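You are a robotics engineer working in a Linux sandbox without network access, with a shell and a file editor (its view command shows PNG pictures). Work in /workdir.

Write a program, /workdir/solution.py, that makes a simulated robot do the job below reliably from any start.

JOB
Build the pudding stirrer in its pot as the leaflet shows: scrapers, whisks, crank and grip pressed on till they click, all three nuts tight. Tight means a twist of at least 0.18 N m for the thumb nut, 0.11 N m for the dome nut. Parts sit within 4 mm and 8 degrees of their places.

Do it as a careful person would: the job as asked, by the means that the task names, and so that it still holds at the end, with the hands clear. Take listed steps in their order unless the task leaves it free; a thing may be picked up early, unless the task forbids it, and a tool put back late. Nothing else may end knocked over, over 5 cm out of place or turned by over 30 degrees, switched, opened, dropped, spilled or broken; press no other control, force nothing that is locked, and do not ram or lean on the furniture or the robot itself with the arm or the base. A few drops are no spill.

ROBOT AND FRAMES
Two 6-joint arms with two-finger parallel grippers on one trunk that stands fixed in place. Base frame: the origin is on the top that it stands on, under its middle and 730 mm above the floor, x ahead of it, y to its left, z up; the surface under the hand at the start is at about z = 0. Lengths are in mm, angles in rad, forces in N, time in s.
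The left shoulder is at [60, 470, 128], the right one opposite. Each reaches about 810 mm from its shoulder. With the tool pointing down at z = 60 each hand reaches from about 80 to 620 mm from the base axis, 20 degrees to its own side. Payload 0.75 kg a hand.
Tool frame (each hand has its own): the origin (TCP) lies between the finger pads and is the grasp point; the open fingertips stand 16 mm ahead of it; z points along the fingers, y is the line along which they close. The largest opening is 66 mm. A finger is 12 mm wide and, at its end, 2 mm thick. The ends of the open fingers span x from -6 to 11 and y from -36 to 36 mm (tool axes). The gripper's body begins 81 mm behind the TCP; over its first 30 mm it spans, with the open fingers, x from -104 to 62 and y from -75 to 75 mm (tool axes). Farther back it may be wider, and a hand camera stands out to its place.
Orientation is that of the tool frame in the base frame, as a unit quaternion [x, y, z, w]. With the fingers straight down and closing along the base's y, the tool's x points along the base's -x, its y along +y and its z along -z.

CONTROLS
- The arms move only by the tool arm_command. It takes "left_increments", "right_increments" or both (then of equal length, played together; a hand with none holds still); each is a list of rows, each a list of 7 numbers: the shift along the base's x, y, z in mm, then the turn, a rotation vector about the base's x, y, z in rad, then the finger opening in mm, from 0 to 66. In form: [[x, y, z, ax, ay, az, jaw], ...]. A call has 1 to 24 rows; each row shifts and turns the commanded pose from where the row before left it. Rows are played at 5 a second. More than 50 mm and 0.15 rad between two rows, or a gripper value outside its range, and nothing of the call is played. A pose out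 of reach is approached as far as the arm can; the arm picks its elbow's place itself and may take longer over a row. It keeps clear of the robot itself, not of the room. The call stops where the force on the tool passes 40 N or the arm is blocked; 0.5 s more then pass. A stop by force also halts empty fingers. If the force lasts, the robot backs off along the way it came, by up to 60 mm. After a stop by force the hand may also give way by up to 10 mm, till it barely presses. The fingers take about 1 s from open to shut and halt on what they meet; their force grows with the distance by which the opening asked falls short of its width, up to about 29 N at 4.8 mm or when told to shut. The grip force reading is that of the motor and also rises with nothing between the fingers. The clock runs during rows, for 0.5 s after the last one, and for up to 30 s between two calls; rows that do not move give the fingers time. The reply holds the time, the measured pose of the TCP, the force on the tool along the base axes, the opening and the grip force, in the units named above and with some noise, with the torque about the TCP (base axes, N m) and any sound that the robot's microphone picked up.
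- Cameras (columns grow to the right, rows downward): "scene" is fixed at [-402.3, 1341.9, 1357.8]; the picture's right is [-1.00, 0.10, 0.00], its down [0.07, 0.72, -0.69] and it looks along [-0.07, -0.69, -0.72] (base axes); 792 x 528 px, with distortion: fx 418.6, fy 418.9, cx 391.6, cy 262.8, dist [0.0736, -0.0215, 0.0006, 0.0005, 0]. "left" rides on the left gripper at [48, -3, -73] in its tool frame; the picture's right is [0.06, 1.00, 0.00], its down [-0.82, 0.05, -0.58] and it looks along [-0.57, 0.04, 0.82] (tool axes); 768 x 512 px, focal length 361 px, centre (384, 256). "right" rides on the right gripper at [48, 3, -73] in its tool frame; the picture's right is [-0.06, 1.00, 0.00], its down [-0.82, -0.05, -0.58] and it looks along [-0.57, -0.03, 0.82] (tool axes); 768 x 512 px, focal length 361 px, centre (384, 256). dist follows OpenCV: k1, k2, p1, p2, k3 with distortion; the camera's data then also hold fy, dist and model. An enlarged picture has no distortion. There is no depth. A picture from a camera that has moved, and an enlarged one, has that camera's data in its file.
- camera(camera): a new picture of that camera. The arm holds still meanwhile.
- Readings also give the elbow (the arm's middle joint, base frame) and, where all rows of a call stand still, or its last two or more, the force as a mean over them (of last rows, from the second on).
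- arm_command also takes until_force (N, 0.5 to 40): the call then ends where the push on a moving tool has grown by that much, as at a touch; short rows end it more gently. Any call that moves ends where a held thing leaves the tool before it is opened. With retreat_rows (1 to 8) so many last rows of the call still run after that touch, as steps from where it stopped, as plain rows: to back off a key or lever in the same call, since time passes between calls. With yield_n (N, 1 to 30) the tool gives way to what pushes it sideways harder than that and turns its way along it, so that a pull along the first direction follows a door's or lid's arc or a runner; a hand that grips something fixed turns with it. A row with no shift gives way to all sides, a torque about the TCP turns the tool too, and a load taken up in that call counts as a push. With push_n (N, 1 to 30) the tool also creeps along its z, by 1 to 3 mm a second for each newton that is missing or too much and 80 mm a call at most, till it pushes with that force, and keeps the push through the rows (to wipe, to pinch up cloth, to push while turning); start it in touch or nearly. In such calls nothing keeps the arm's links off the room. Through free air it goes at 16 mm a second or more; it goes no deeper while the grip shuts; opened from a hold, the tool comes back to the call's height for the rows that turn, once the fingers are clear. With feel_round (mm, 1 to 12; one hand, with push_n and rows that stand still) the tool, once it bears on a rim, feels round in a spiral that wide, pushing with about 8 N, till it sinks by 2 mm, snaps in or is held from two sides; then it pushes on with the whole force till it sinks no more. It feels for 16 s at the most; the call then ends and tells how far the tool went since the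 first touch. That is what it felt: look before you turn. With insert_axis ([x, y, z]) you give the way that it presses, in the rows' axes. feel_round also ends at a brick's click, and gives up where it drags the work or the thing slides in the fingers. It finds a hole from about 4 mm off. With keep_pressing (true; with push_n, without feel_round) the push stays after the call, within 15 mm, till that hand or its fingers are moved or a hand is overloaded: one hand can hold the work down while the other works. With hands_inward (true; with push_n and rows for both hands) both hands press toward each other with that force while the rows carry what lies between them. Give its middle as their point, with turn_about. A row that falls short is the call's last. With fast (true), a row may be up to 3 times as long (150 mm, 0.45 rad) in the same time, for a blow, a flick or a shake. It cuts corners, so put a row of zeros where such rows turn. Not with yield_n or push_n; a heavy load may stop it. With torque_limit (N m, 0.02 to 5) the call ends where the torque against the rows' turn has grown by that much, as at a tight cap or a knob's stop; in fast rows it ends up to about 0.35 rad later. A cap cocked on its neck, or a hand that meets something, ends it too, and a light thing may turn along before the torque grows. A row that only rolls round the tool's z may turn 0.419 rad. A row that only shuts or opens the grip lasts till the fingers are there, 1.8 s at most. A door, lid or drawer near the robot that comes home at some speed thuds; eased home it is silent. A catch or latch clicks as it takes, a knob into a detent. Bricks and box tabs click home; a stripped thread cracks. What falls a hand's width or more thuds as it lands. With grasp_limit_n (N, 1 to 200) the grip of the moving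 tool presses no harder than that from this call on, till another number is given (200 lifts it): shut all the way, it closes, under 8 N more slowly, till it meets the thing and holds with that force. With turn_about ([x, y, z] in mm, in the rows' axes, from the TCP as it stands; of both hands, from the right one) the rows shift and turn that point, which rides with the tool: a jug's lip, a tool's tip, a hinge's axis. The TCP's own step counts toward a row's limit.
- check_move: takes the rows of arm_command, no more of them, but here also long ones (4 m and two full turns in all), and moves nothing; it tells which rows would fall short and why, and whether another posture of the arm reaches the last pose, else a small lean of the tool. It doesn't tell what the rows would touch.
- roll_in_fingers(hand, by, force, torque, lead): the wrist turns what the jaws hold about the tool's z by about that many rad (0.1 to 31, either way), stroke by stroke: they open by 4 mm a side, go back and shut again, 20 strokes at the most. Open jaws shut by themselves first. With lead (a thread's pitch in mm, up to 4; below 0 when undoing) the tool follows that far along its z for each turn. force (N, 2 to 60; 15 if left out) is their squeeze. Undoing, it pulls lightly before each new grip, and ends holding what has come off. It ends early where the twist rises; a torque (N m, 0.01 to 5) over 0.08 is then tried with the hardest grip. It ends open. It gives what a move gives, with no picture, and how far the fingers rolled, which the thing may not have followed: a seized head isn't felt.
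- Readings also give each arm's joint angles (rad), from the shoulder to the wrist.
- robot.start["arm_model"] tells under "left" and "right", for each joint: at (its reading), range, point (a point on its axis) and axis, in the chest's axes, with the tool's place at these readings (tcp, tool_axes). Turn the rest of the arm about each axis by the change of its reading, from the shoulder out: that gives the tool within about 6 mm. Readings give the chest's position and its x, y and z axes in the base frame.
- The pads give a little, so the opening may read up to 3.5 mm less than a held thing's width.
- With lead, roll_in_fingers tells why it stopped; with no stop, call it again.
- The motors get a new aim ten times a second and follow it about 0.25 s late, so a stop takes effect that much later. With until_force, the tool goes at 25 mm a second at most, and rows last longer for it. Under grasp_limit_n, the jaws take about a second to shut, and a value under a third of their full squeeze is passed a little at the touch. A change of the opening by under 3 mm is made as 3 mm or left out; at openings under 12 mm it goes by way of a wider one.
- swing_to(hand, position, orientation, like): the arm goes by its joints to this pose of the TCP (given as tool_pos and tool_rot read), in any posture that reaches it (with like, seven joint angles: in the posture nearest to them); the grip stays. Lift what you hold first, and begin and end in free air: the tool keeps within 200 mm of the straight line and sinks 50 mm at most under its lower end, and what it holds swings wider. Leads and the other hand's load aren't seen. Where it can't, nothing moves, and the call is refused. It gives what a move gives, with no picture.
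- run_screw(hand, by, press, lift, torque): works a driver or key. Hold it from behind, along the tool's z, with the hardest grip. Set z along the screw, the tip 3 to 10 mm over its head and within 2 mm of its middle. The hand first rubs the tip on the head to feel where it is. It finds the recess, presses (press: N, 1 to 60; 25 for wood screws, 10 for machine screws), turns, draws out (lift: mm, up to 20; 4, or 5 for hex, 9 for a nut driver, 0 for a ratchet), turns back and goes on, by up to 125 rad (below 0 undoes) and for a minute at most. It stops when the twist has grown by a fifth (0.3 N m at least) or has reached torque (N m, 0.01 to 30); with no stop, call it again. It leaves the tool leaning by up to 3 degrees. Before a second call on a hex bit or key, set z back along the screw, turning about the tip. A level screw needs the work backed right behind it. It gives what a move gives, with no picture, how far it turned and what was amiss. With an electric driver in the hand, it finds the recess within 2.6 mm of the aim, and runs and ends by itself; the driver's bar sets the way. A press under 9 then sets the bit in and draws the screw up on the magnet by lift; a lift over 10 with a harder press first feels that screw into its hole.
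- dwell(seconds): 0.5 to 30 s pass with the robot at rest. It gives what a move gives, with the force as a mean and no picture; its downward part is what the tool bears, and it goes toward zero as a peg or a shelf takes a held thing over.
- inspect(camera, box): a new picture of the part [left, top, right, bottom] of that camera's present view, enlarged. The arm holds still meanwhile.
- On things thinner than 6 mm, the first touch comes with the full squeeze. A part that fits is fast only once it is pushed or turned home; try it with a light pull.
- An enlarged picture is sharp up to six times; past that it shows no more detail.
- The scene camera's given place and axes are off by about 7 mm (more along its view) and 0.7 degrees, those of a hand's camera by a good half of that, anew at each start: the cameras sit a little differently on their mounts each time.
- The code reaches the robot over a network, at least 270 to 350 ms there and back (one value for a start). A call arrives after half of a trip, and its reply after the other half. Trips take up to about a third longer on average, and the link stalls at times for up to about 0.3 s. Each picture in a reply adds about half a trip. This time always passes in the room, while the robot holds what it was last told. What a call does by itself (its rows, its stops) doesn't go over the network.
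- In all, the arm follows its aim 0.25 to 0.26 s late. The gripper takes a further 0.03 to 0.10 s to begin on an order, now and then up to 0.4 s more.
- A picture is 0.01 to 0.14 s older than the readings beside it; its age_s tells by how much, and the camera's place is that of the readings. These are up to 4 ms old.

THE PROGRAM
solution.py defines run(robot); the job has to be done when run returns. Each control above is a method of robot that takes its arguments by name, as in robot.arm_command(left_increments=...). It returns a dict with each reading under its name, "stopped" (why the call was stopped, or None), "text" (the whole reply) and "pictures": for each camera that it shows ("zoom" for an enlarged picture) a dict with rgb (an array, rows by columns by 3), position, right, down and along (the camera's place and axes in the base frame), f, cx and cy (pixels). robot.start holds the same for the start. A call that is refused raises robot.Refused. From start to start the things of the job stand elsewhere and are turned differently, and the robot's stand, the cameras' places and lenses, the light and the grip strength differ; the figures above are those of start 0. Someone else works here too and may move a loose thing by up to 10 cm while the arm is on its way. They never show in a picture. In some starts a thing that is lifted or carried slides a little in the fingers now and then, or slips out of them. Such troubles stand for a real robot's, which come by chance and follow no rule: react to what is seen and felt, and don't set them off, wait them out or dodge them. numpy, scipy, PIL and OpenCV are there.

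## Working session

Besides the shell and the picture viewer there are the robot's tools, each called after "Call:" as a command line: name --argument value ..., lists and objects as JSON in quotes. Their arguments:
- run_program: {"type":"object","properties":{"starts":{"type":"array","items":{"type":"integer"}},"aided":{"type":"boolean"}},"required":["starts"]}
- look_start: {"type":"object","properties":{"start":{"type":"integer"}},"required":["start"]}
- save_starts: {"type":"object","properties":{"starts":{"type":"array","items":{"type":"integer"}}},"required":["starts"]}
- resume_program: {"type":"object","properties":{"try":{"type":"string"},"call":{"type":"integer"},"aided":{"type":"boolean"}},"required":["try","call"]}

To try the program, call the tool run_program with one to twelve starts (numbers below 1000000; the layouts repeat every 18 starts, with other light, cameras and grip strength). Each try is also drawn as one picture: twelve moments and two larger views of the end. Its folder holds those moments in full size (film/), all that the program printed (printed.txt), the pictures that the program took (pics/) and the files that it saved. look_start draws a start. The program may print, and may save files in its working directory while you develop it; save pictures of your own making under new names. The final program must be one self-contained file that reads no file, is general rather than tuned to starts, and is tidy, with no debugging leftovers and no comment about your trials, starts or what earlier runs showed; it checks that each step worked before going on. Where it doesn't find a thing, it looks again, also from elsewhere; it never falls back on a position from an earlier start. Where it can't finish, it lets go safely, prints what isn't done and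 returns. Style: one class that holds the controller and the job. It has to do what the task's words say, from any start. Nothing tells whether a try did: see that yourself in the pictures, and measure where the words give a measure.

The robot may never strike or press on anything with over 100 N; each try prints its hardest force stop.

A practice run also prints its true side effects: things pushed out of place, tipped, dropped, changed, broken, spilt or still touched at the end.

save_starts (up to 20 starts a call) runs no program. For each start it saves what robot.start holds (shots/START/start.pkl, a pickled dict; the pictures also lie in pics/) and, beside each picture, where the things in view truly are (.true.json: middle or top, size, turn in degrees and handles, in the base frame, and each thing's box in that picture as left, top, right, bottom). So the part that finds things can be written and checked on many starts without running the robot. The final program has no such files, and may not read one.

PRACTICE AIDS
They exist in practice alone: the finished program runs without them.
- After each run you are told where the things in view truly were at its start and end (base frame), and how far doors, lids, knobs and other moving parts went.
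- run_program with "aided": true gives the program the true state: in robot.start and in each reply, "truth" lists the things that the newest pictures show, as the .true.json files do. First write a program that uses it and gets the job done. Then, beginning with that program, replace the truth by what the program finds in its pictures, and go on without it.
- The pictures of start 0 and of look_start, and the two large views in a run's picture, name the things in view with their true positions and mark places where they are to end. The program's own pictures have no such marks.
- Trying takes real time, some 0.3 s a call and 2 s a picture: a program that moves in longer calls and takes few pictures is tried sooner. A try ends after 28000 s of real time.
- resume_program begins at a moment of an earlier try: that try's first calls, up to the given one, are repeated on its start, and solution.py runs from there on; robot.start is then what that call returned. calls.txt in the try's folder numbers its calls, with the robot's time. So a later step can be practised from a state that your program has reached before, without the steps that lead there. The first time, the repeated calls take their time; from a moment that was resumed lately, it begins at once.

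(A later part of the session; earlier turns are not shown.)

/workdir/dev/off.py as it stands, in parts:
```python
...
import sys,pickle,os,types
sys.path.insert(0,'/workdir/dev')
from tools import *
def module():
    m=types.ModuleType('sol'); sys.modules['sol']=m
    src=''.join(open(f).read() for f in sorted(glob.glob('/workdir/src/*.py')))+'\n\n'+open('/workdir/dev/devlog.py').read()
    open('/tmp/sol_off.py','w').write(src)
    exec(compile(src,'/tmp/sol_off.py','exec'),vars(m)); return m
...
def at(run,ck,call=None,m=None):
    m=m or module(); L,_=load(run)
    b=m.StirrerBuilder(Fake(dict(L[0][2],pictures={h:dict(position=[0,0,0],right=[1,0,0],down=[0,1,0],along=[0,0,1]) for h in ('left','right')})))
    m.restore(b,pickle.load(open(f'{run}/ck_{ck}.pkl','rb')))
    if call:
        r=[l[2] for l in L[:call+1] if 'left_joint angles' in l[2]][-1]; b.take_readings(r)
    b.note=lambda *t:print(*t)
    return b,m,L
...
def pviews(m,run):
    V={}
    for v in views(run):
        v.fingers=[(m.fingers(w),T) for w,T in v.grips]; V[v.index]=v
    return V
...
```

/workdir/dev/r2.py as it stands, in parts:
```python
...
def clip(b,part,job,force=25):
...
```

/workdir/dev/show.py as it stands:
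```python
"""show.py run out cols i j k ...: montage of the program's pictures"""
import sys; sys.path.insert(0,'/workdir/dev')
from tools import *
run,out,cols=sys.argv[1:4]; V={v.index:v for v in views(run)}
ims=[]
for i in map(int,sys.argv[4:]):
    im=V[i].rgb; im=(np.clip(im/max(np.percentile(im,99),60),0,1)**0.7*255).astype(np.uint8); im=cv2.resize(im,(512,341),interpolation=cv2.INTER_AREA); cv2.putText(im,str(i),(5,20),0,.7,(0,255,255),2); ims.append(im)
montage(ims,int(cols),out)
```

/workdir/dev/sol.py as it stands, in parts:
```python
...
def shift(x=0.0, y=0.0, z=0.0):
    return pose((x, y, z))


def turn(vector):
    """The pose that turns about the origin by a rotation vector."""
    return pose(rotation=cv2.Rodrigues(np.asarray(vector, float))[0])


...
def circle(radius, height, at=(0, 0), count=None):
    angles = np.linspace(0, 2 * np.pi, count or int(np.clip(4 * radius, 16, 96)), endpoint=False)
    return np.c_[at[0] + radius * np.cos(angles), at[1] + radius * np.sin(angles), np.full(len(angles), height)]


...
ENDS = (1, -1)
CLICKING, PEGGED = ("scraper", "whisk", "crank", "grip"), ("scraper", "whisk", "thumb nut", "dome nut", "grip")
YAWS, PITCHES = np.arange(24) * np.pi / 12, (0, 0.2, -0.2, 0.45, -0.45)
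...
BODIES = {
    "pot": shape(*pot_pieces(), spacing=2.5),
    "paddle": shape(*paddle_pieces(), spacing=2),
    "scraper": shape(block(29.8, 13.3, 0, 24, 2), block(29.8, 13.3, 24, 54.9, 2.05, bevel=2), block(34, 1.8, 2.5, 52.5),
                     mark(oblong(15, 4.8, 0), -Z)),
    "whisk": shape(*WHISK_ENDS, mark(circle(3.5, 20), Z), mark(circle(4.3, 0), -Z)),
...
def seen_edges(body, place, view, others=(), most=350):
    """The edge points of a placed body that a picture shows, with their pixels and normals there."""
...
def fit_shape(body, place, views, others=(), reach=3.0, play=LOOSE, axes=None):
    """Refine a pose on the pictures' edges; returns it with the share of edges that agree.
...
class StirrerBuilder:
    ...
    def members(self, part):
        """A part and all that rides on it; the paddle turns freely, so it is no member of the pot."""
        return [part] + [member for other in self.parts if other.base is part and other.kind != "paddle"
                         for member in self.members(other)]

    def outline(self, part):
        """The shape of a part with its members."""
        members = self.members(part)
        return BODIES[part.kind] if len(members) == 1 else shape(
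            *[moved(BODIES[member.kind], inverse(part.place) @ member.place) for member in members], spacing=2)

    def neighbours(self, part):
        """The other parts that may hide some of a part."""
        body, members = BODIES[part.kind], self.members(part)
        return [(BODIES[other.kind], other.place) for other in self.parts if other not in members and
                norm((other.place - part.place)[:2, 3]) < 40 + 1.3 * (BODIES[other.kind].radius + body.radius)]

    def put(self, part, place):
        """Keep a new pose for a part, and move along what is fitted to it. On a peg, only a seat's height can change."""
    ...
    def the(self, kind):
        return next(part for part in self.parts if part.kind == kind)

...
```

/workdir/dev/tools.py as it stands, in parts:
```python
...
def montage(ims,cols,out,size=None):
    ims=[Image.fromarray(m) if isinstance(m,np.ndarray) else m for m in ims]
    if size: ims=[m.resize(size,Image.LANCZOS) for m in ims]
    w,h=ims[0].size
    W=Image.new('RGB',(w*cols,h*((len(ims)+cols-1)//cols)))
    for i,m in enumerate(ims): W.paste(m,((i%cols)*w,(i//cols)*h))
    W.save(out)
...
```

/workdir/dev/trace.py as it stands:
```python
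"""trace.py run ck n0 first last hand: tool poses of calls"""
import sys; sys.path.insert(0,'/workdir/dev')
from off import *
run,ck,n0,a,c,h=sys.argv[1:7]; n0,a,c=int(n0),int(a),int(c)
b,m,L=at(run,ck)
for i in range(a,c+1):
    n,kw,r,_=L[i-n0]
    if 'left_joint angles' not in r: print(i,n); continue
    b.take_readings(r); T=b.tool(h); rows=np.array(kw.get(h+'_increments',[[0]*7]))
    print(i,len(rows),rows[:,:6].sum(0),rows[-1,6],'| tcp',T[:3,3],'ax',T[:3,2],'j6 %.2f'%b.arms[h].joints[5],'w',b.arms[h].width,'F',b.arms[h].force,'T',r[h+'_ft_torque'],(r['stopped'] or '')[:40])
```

```bash
cd /workdir && awk '/=== STEP 4 /{f=1} /=== STEP 5 /{f=0} f' runs/042_start13/out.txt | cut -c1-170 | head -42; echo; awk '/=== STEP 5 /{f=1} /=== STEP 6 /{f=0} f' runs/042_start8/out.txt | cut -c1-170 | head -12
```

```text
[331 769s] === STEP 4 whisk
[337 781s]     fit group [109, 110, 111] 0.55 at [169.82  40.58   3.69] d [-0.46  0.85  0.16] r [ 0.1 -0.2  0.5] tilt 0.7 yaw -89.0
[344 800s]     fit whisk [112, 113, 114] 0.32 at [277.68 548.5   26.72] d [3.98 3.9  1.53] r [3.5 1.6 5.6] tilt 88.9 yaw -132.1
[344 800s]     fit whisk [112, 113, 114] 0.41 at [277.15 547.76  26.75] d [0.15 0.03 0.74] r [ 4.9 -1.8 -0.3] tilt 89.3 yaw -136.8
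[344 800s]   choose_grasp whisk . -> (left,T[277.3 553.9 36.9],37.92) lean 23 
[346 807s]     fit whisk [115] 0.58 at [276.8  547.33  26.37] d [-0.32 -0.41 -0.33] r [ 0.1  0.1 -0.1] tilt 89.2 yaw -136.9
[348 811s]   settle left T[277.3 553.9 36.9] [ 4.5  0.  11. ] -> 1.06  
[349 812s]   take_hold left whisk -> None w 15.9 span 17.9 
[351 814s]     fit whisk [116] 0.51 at [280.03 548.08  51.48] d [-0.67  0.62  1.04] r [ 0.1  0.5 -0.3] tilt 89.3 yaw -136.5
[351 814s]   plan_hand_over left . -> (T[360.  0. 190.],T[-1.2 4.3 68.5],33)  
[354 824s]     fit whisk [117] 0.50 at [363.53  -6.27 172.08] d [-0.07 -0.04 -0.03] r [ 0.  -0.2 -0.2] tilt 35.9 yaw -40.1
[357 829s]     fit whisk [118, 119] 0.41 at [363.03  -5.43 172.59] d [ 0.34 -0.6   0.06] r [ 0.1 -2.1 -2.2] tilt 35.8 yaw -38.3
[357 829s]     fit whisk [118, 119] 0.40 at [363.06  -5.12 172.79] d [ 0.35 -0.21  0.51] r [ 0.1 -3.7 -1.4] tilt 37.4 yaw -38.2
[357 829s]     fit whisk [118, 119] 0.33 at [363.16  -8.49 170.13] d [-0.88 -0.68  0.53] r [-0.1  0.2 -3.1] tilt 26.7 yaw -41.6
[357 829s]     fit whisk [118, 119] 0.33 at [365.67  -4.23 171.24] d [-2.66  0.28  0.32] r [-0.1  0.   2.2] tilt 45.5 yaw -37.4
[357 829s]     fit whisk [118, 119] 0.40 at [365.33  -8.31 169.05] d [-2.73  0.31  0.27] r [-0.1 -4.4  1.3] tilt 39.8 yaw -39.4
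[357 829s]     fit whisk [118, 119] 0.32 at [364.86  -9.26 168.17] d [-2.45 -0.47  0.79] r [ 0.1 -7.  -1.3] tilt 32.1 yaw -40.6
[357 829s]     fit whisk [118, 119] 0.37 at [365.54  -8.04 168.44] d [-3.37  1.07 -1.34] r [-0.1  2.4  2.5] tilt 44.0 yaw -38.4
[357 829s]     fit whisk [118, 119] 0.36 at [365.65  -8.49 168.32] d [-3.57  0.79 -2.92] r [-0.  -6.9  2.2] tilt 42.2 yaw -39.1
[357 829s]     fit whisk [118, 119] 0.31 at [365.89 -10.51 167.05] d [-3.36 -0.05 -1.33] r [ 0.2 -9.4  0.7] tilt 35.1 yaw -40.9
[357 829s]     fit whisk [118, 119] 0.30 at [366.62  -9.49 165.89] d [-5.89 -0.84 -1.89] r [ 0.1 -1.7 -0.9] tilt 44.9 yaw -35.3
[359 834s]   settle right T[333.3 -27.3 230.5] [ 4.5  0.  11. ] -> 0.95  
[360 836s] TROUBLE the fingers have not got hold of the whisk ['put_on', 'fetch', 'hand_over', 'take_hold']
[364 848s]   draw_back -> None  
[370 862s]     fit group [120, 121, 122] 0.53 at [170.03  40.8    3.47] d [ 0.25  0.11 -0.22] r [ 0.1  0.  -0.1] tilt 0.6 yaw -89.1
[371 867s]   plan_hand_over left . -> (T[360.  0. 190.],T[-1.2 4.3 68.5],33)  
[373 874s]     fit whisk [123] 0.46 at [364.43  -5.98 168.37] d [-0.49  0.14  0.16] r [-0.   1.5  1.1] tilt 35.9 yaw -38.9
[373 874s]     fit whisk [123] 0.45 at [364.36  -5.87 168.44] d [-0.44  0.07  0.11] r [-0.   1.3  0.8] tilt 35.8 yaw -38.8
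[373 874s]     fit whisk [123] 0.33 at [364.23  -7.53 167.67] d [-0.6   0.12 -0.52] r [0.1 2.2 0.7] tilt 28.4 yaw -42.2
[373 874s]     fit whisk [123] 0.43 at [365.4   -6.81 166.34] d [-2.08  0.    0.13] r [-0.   8.1  1. ] tilt 39.3 yaw -37.2
[373 874s]     fit whisk [123] 0.45 at [365.48  -6.83 166.36] d [-2.48  0.12 -0.66] r [ 0.  -3.4  1.3] tilt 39.5 yaw -37.4
[373 874s]     fit whisk [123] 0.45 at [364.49  -6.19 168.19] d [-0.14  0.15 -0.69] r [-0.  -9.5  1.1] tilt 35.5 yaw -39.2
[373 874s]     fit whisk [123] 0.35 at [366.21  -7.52 164.74] d [-3.76  0.09 -1.65] r [0.  4.5 1.4] tilt 42.2 yaw -36.1
[373 874s]     fit whisk [123] 0.29 at [366.96 -10.92 162.88] d [-4.56 -0.48 -1.04] r [ 0.  -2.5  1.2] tilt 38.7 yaw -37.7
[373 874s]     fit whisk [123] 0.28 at [365.34 -12.51 162.21] d [-3.27  0.31  0.74] r [ 0.  -6.3  0. ] tilt 32.6 yaw -39.6
[373 874s]     fit whisk [123] 0.24 at [366.86 -11.33 162.93] d [-4.41 -0.55 -1.54] r [0.  2.8 1.1] tilt 43.4 yaw -35.3
[376 878s]     fit whisk [124, 125] 0.39 at [364.37  -5.49 169.41] d [ 0.32 -0.38 -0.11] r [ 0.  -1.9 -1.6] tilt 36.0 yaw -37.4
[376 878s]     fit whisk [124, 125] 0.36 at [364.66  -5.54 169.55] d [ 0.31 -0.    0.39] r [ 0.1 -2.9 -0.3] tilt 37.6 yaw -37.7
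[376 878s]     fit whisk [124, 125] 0.34 at [364.5   -8.7  166.87] d [-0.77 -0.38  0.97] r [-0.1 -0.4 -2.4] tilt 27.2 yaw -40.7
[376 878s]     fit whisk [124, 125] 0.35 at [365.44  -4.95 169.27] d [-0.75  0.41  0.66] r [-0.  -0.3  1.3] tilt 45.3 yaw -35.4
[376 878s]     fit whisk [124, 125] 0.36 at [366.65  -8.71 165.67] d [-2.69  0.18 -0.15] r [ 0.  -2.9  1.1] tilt 38.6 yaw -38.4
[376 878s]     fit whisk [124, 125] 0.31 at [366.25  -9.19 165.  ] d [-2.46 -0.33  1.08] r [-0.  -7.8 -0.9] tilt 32.7 yaw -39.5

[516 1137s] === STEP 5 whisk
[523 1152s]     fit group [178, 179, 180] 0.37 at [203.76 -13.99   7.  ] d [-0.08 -1.95  0.71] r [ 0.2  0.2 -0.6] tilt 0.5 yaw -79.5
[546 1206s]     fit group [188, 189, 190] 0.17 at [207.2  -16.01   2.84] d [-4.23  4.21 -0.09] r [-0.7  0.1  3.3] tilt 3.2 yaw 4.0
[552 1218s]     fit group [191, 192, 193] 0.18 at [209.74 -50.8    4.14] d [0.88 0.26 1.69] r [ 0.6  0.7 -2.2] tilt 1.1 yaw -81.8
[560 1240s]     fit group [194, 195, 196] 0.13 at [254.85  15.52   8.57] d [-0.62  0.6  -0.01] r [ 0.1 -0.4 -1.7] tilt 1.4 yaw -21.5
[584 1295s]     fit group [205, 206, 207] 0.13 at [206.74  26.18   8.39] d [-0.11 -1.16 -0.25] r [-0.1 -0.4 -1.3] tilt 2.5 yaw -91.4
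[590 1308s]     fit group [208, 209, 210] 0.14 at [245.14  30.03  11.58] d [1.79 1.77 0.28] r [-0.3 -0.5 -2.2] tilt 3.7 yaw -37.0
[596 1320s]     fit group [211, 212, 213] 0.18 at [198.74   1.17   8.68] d [ 2.94 -4.41 -0.41] r [ 0.2 -0.2 -4.2] tilt 1.9 yaw -76.6
[638 1417s]     fit group [230, 231, 232] 0.13 at [ 296.69 -353.6     8.18] d [ 3.42 -1.33 -1.23] r [ 0.6  0.3 -1.2] tilt 2.7 yaw -87.9
[645 1434s]     fit group [233, 234, 235] 0.12 at [ 437.33 -351.19   10.38] d [-2.23 -0.26  0.28] r [-0.3  0.2 -1.8] tilt 1.4 yaw -2.7
[651 1447s]     fit group [236, 237, 238] 0.09 at [ 306.59 -368.57   -0.49] d [ 0.76 -0.29  0.57] r [-0.4 -0.1  0.9] tilt 3.8 yaw -15.4
[695 1544s]     fit group [256, 257, 258] 0.13 at [ 294.61 -404.13    1.26] d [0.02 0.69 0.88] r [ 0.1 -0.5  0.9] tilt 2.1 yaw 1.1
```

```bash
cd /workdir && python3 dev/show.py runs/042_start13 pics/m1.png 3 112 113 114 116 118 119 && python3 dev/trace.py runs/042_start14 s0 0 203 209 left | cut -c1-220; python3 dev/trace.py runs/042_start12 s2 0 212 216 right | cut -c1-220;  python3 dev/trace.py runs/042_start6 s2 0 241 244 right | cut -c1-220
```

```text
203 6 [ -3.69  -0.02 -22.49   0.02   0.01  -0.01] 30.0 | tcp [292.92  73.86  78.57] ax [-0.09  0.17 -0.98] j6 -0.02 w 30.0 F [-1.9  2.6  1.9] T [0.02, 0.07, 0.02] 
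204 6 [-0.46 -1.57 -0.95  0.    0.    0.  ] 30.0 | tcp [293.15  71.98  78.35] ax [-0.09  0.18 -0.98] j6 -0.02 w 30.0 F [ 0.9 -0.9  3.1] T [0.16, 0.15, 0.01] 
205 1 [0. 0. 0. 0. 0. 0.] 0.0 | tcp [293.83  72.78  77.6 ] ax [-0.09  0.18 -0.98] j6 -0.01 w 2.8 F [0.1 1.8 4.8] T [-0.04, 0.2, 0.0] 
206 24 [-128.08  -66.61    0.4    -0.02   -0.      0.  ] 0.0 | tcp [192.21  14.38  78.68] ax [-0.08  0.18 -0.98] j6 0.26 w 3.0 F [ 3.1 14.   0.7] T [-0.23, 0.16, -0.01] 
207 12 [-63.98 -31.78  -1.59  -0.     0.    -0.  ] 0.0 | tcp [133.17 -20.61  79.63] ax [-0.08  0.18 -0.98] j6 0.37 w 3.0 F [ 4.1 15.1  0.9] T [-0.28, 0.14, -0.03] 
208 5 [-29.32  -2.27   6.05  -0.02   0.02  -0.04] 0.0 | tcp [ 88.21 -28.16  80.32] ax [-0.09  0.17 -0.98] j6 0.39 w 2.8 F [ 0.8  5.7 -5.5] T [-0.32, -0.22, 0.01] 
209 1 [0. 0. 0. 0. 0. 0.] 28.8 | tcp [ 82.22 -28.22  80.47] ax [-0.09  0.17 -0.98] j6 0.39 w 28.8 F [-0.5  2.3 -0.4] T [-0.2, -0.05, 0.02] 
212 inspect
213 6 [-3.56  1.8   9.34  0.07 -0.02  0.  ] 66.0 | tcp [279.88  -8.14 204.14] ax [-0.35  0.01 -0.94] j6 -1.90 w 66.0 F [2.3 5.3 5.5] T [0.18, -0.13, -0.09] 
214 inspect
215 20 [-87.72 -53.58  -9.04   0.1   -0.24  -2.17] 66.0 | tcp [214.85  22.28 214.03] ax [ 0.09 -0.11 -0.99] j6 0.23 w 66.0 F [2.2 6.1 4.1] T [0.19, -0.15, 0.0] stopped in row 20 (right hand): the arm 
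216 21 [  60.14 -424.28   57.86    0.13    0.04   -0.72] 66.0 | tcp [ 270.61 -400.68  278.19] ax [ 0.01  0.01 -1.  ] j6 0.03 w 66.0 F [4.8 1.8 3.8] T [-0.12, 0.18, -0.03] 
241 6 [-7.06  1.68 15.74  0.07 -0.02  0.01] 29.0 | tcp [270.77  -1.6  211.95] ax [-0.36  0.01 -0.93] j6 -1.85 w 28.9 F [-2.6 -4.1 -6. ] T [0.17, -0.02, -0.03] 
242 inspect
243 21 [-86.59 -49.74 -15.11   0.06  -0.22  -2.2 ] 29.0 | tcp [199.31  26.75 229.31] ax [ 0.13 -0.1  -0.99] j6 0.37 w 28.9 F [0.8 5.8 3.8] T [0.13, 0.0, 0.06] stopped in row 21 (right hand): the arm 
244 21 [  73.17 -424.26   43.42    0.16    0.08   -0.63] 29.0 | tcp [ 270.4  -401.41  277.1 ] ax [ 0.01  0.01 -1.  ] j6 0.05 w 28.9 F [4.1 2.4 3. ] T [-0.12, 0.1, -0.02] 
```

View /workdir/pics/m1.png

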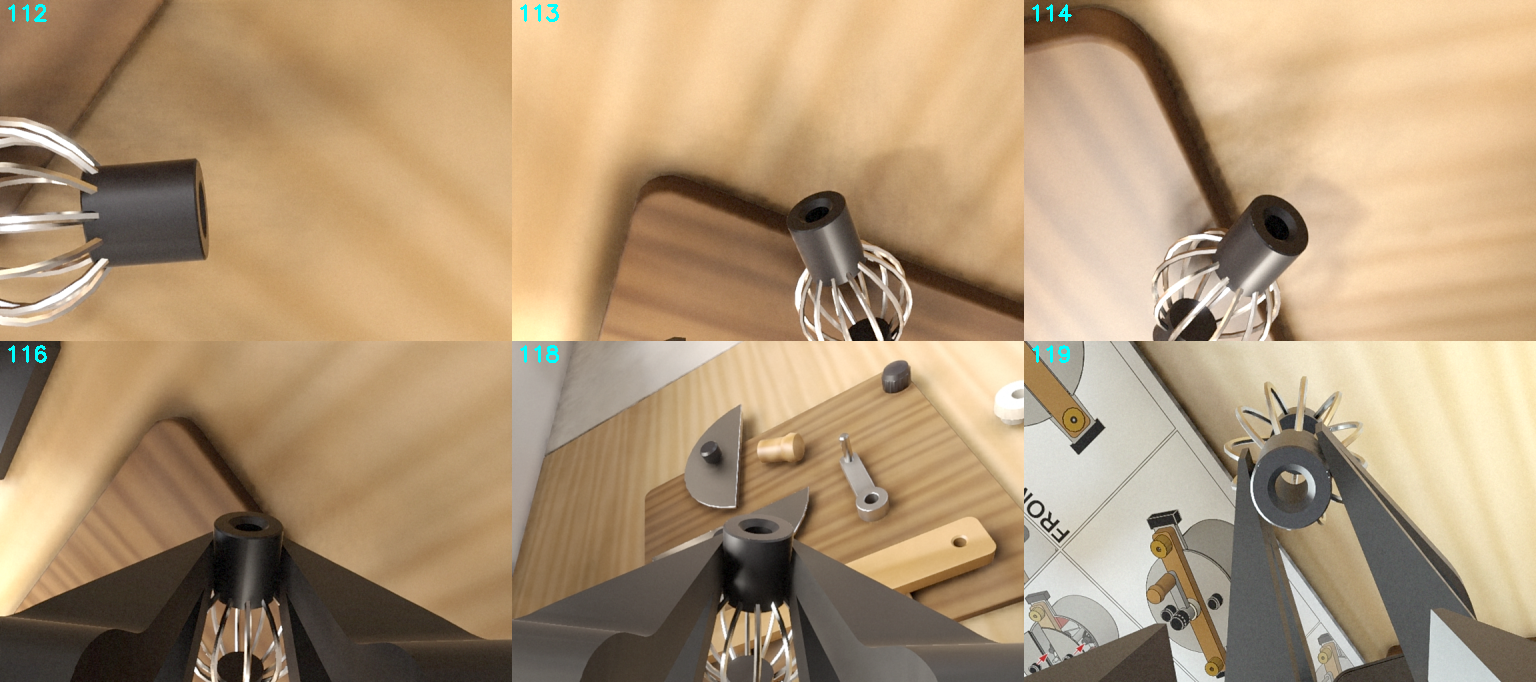

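```bash
cd /workdir && cat > dev/ov.py <<'E'
"""overlay helper"""
import sys; sys.path.insert(0,'/workdir/dev')
from off import *
def overlay(m,v,body,place,others=(),w=512):
    im=v.rgb; im=(np.clip(im/max(np.percentile(im,99),60),0,1)**0.7*255).astype(np.uint8).copy()
    e=m.seen_edges(body,place,v,others)
    for p in e.pixels: cv2.circle(im,tuple(int(x) for x in p),2,(0,255,0),-1)
    im=cv2.resize(im,(w,w*2//3),interpolation=cv2.INTER_AREA); cv2.putText(im,str(v.index),(5,20),0,.7,(0,255,255),2); return im
E
cat > /tmp/b.py <<'E'
import sys; sys.path.insert(0,'/workdir/dev')
from ov import *
m=module(); ims=[]
for run,ck,kind,idx in (('runs/042_start8','s5','paddle',(178,179,180)),('runs/042_start15','s14','crank',(304,305,306))):
    b,_,L=at(run,ck,m=m); V=pviews(m,run); p=b.the(kind); b.put(p,p.place); body=b.outline(p); others=b.neighbours(p); vs=[V[i] for i in idx]
    place,sc=m.fit_shape(body,p.place,vs,others,5.0,m.STANDING); print(sc,place[:3,3],[(q.kind,q.seat[:3,3]) for q in b.members(p)])
    ims+=[overlay(m,v,body,place,others) for v in vs]
run='runs/042_start7'; b,_,L=at(run,'s8',m=m); V=pviews(m,run); q=[q for q in b.parts if q.kind=='thumb nut'][0]
q.place=m.shift(209.04,41.2,12.26)@m.turn(np.radians(3.3)*m.Z)@m.turn(np.pi/2*m.X)
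ims+=[overlay(m,V[i],m.BODIES['thumb nut'],q.place,b.neighbours(q)) for i in (222,223,224)]
montage(ims,3,'pics/m1.png')
E
python3 /tmp/b.py
```

```text
0.3743735392677594 [203.76 -13.99   7.  ] [('paddle', array([1.99, 0.8 , 4.03])), ('scraper', array([60.,  0.,  5.])), ('scraper', array([-60.,   0.,   5.])), ('whisk', array([ 0., 46.,  5.]))]
0.3389212634533029 [185.86  14.35 101.97] [('crank', array([ 2.71,  0.62, 98.  ])), ('dome nut', array([ 0.  ,  0.  , 14.21]))]
```

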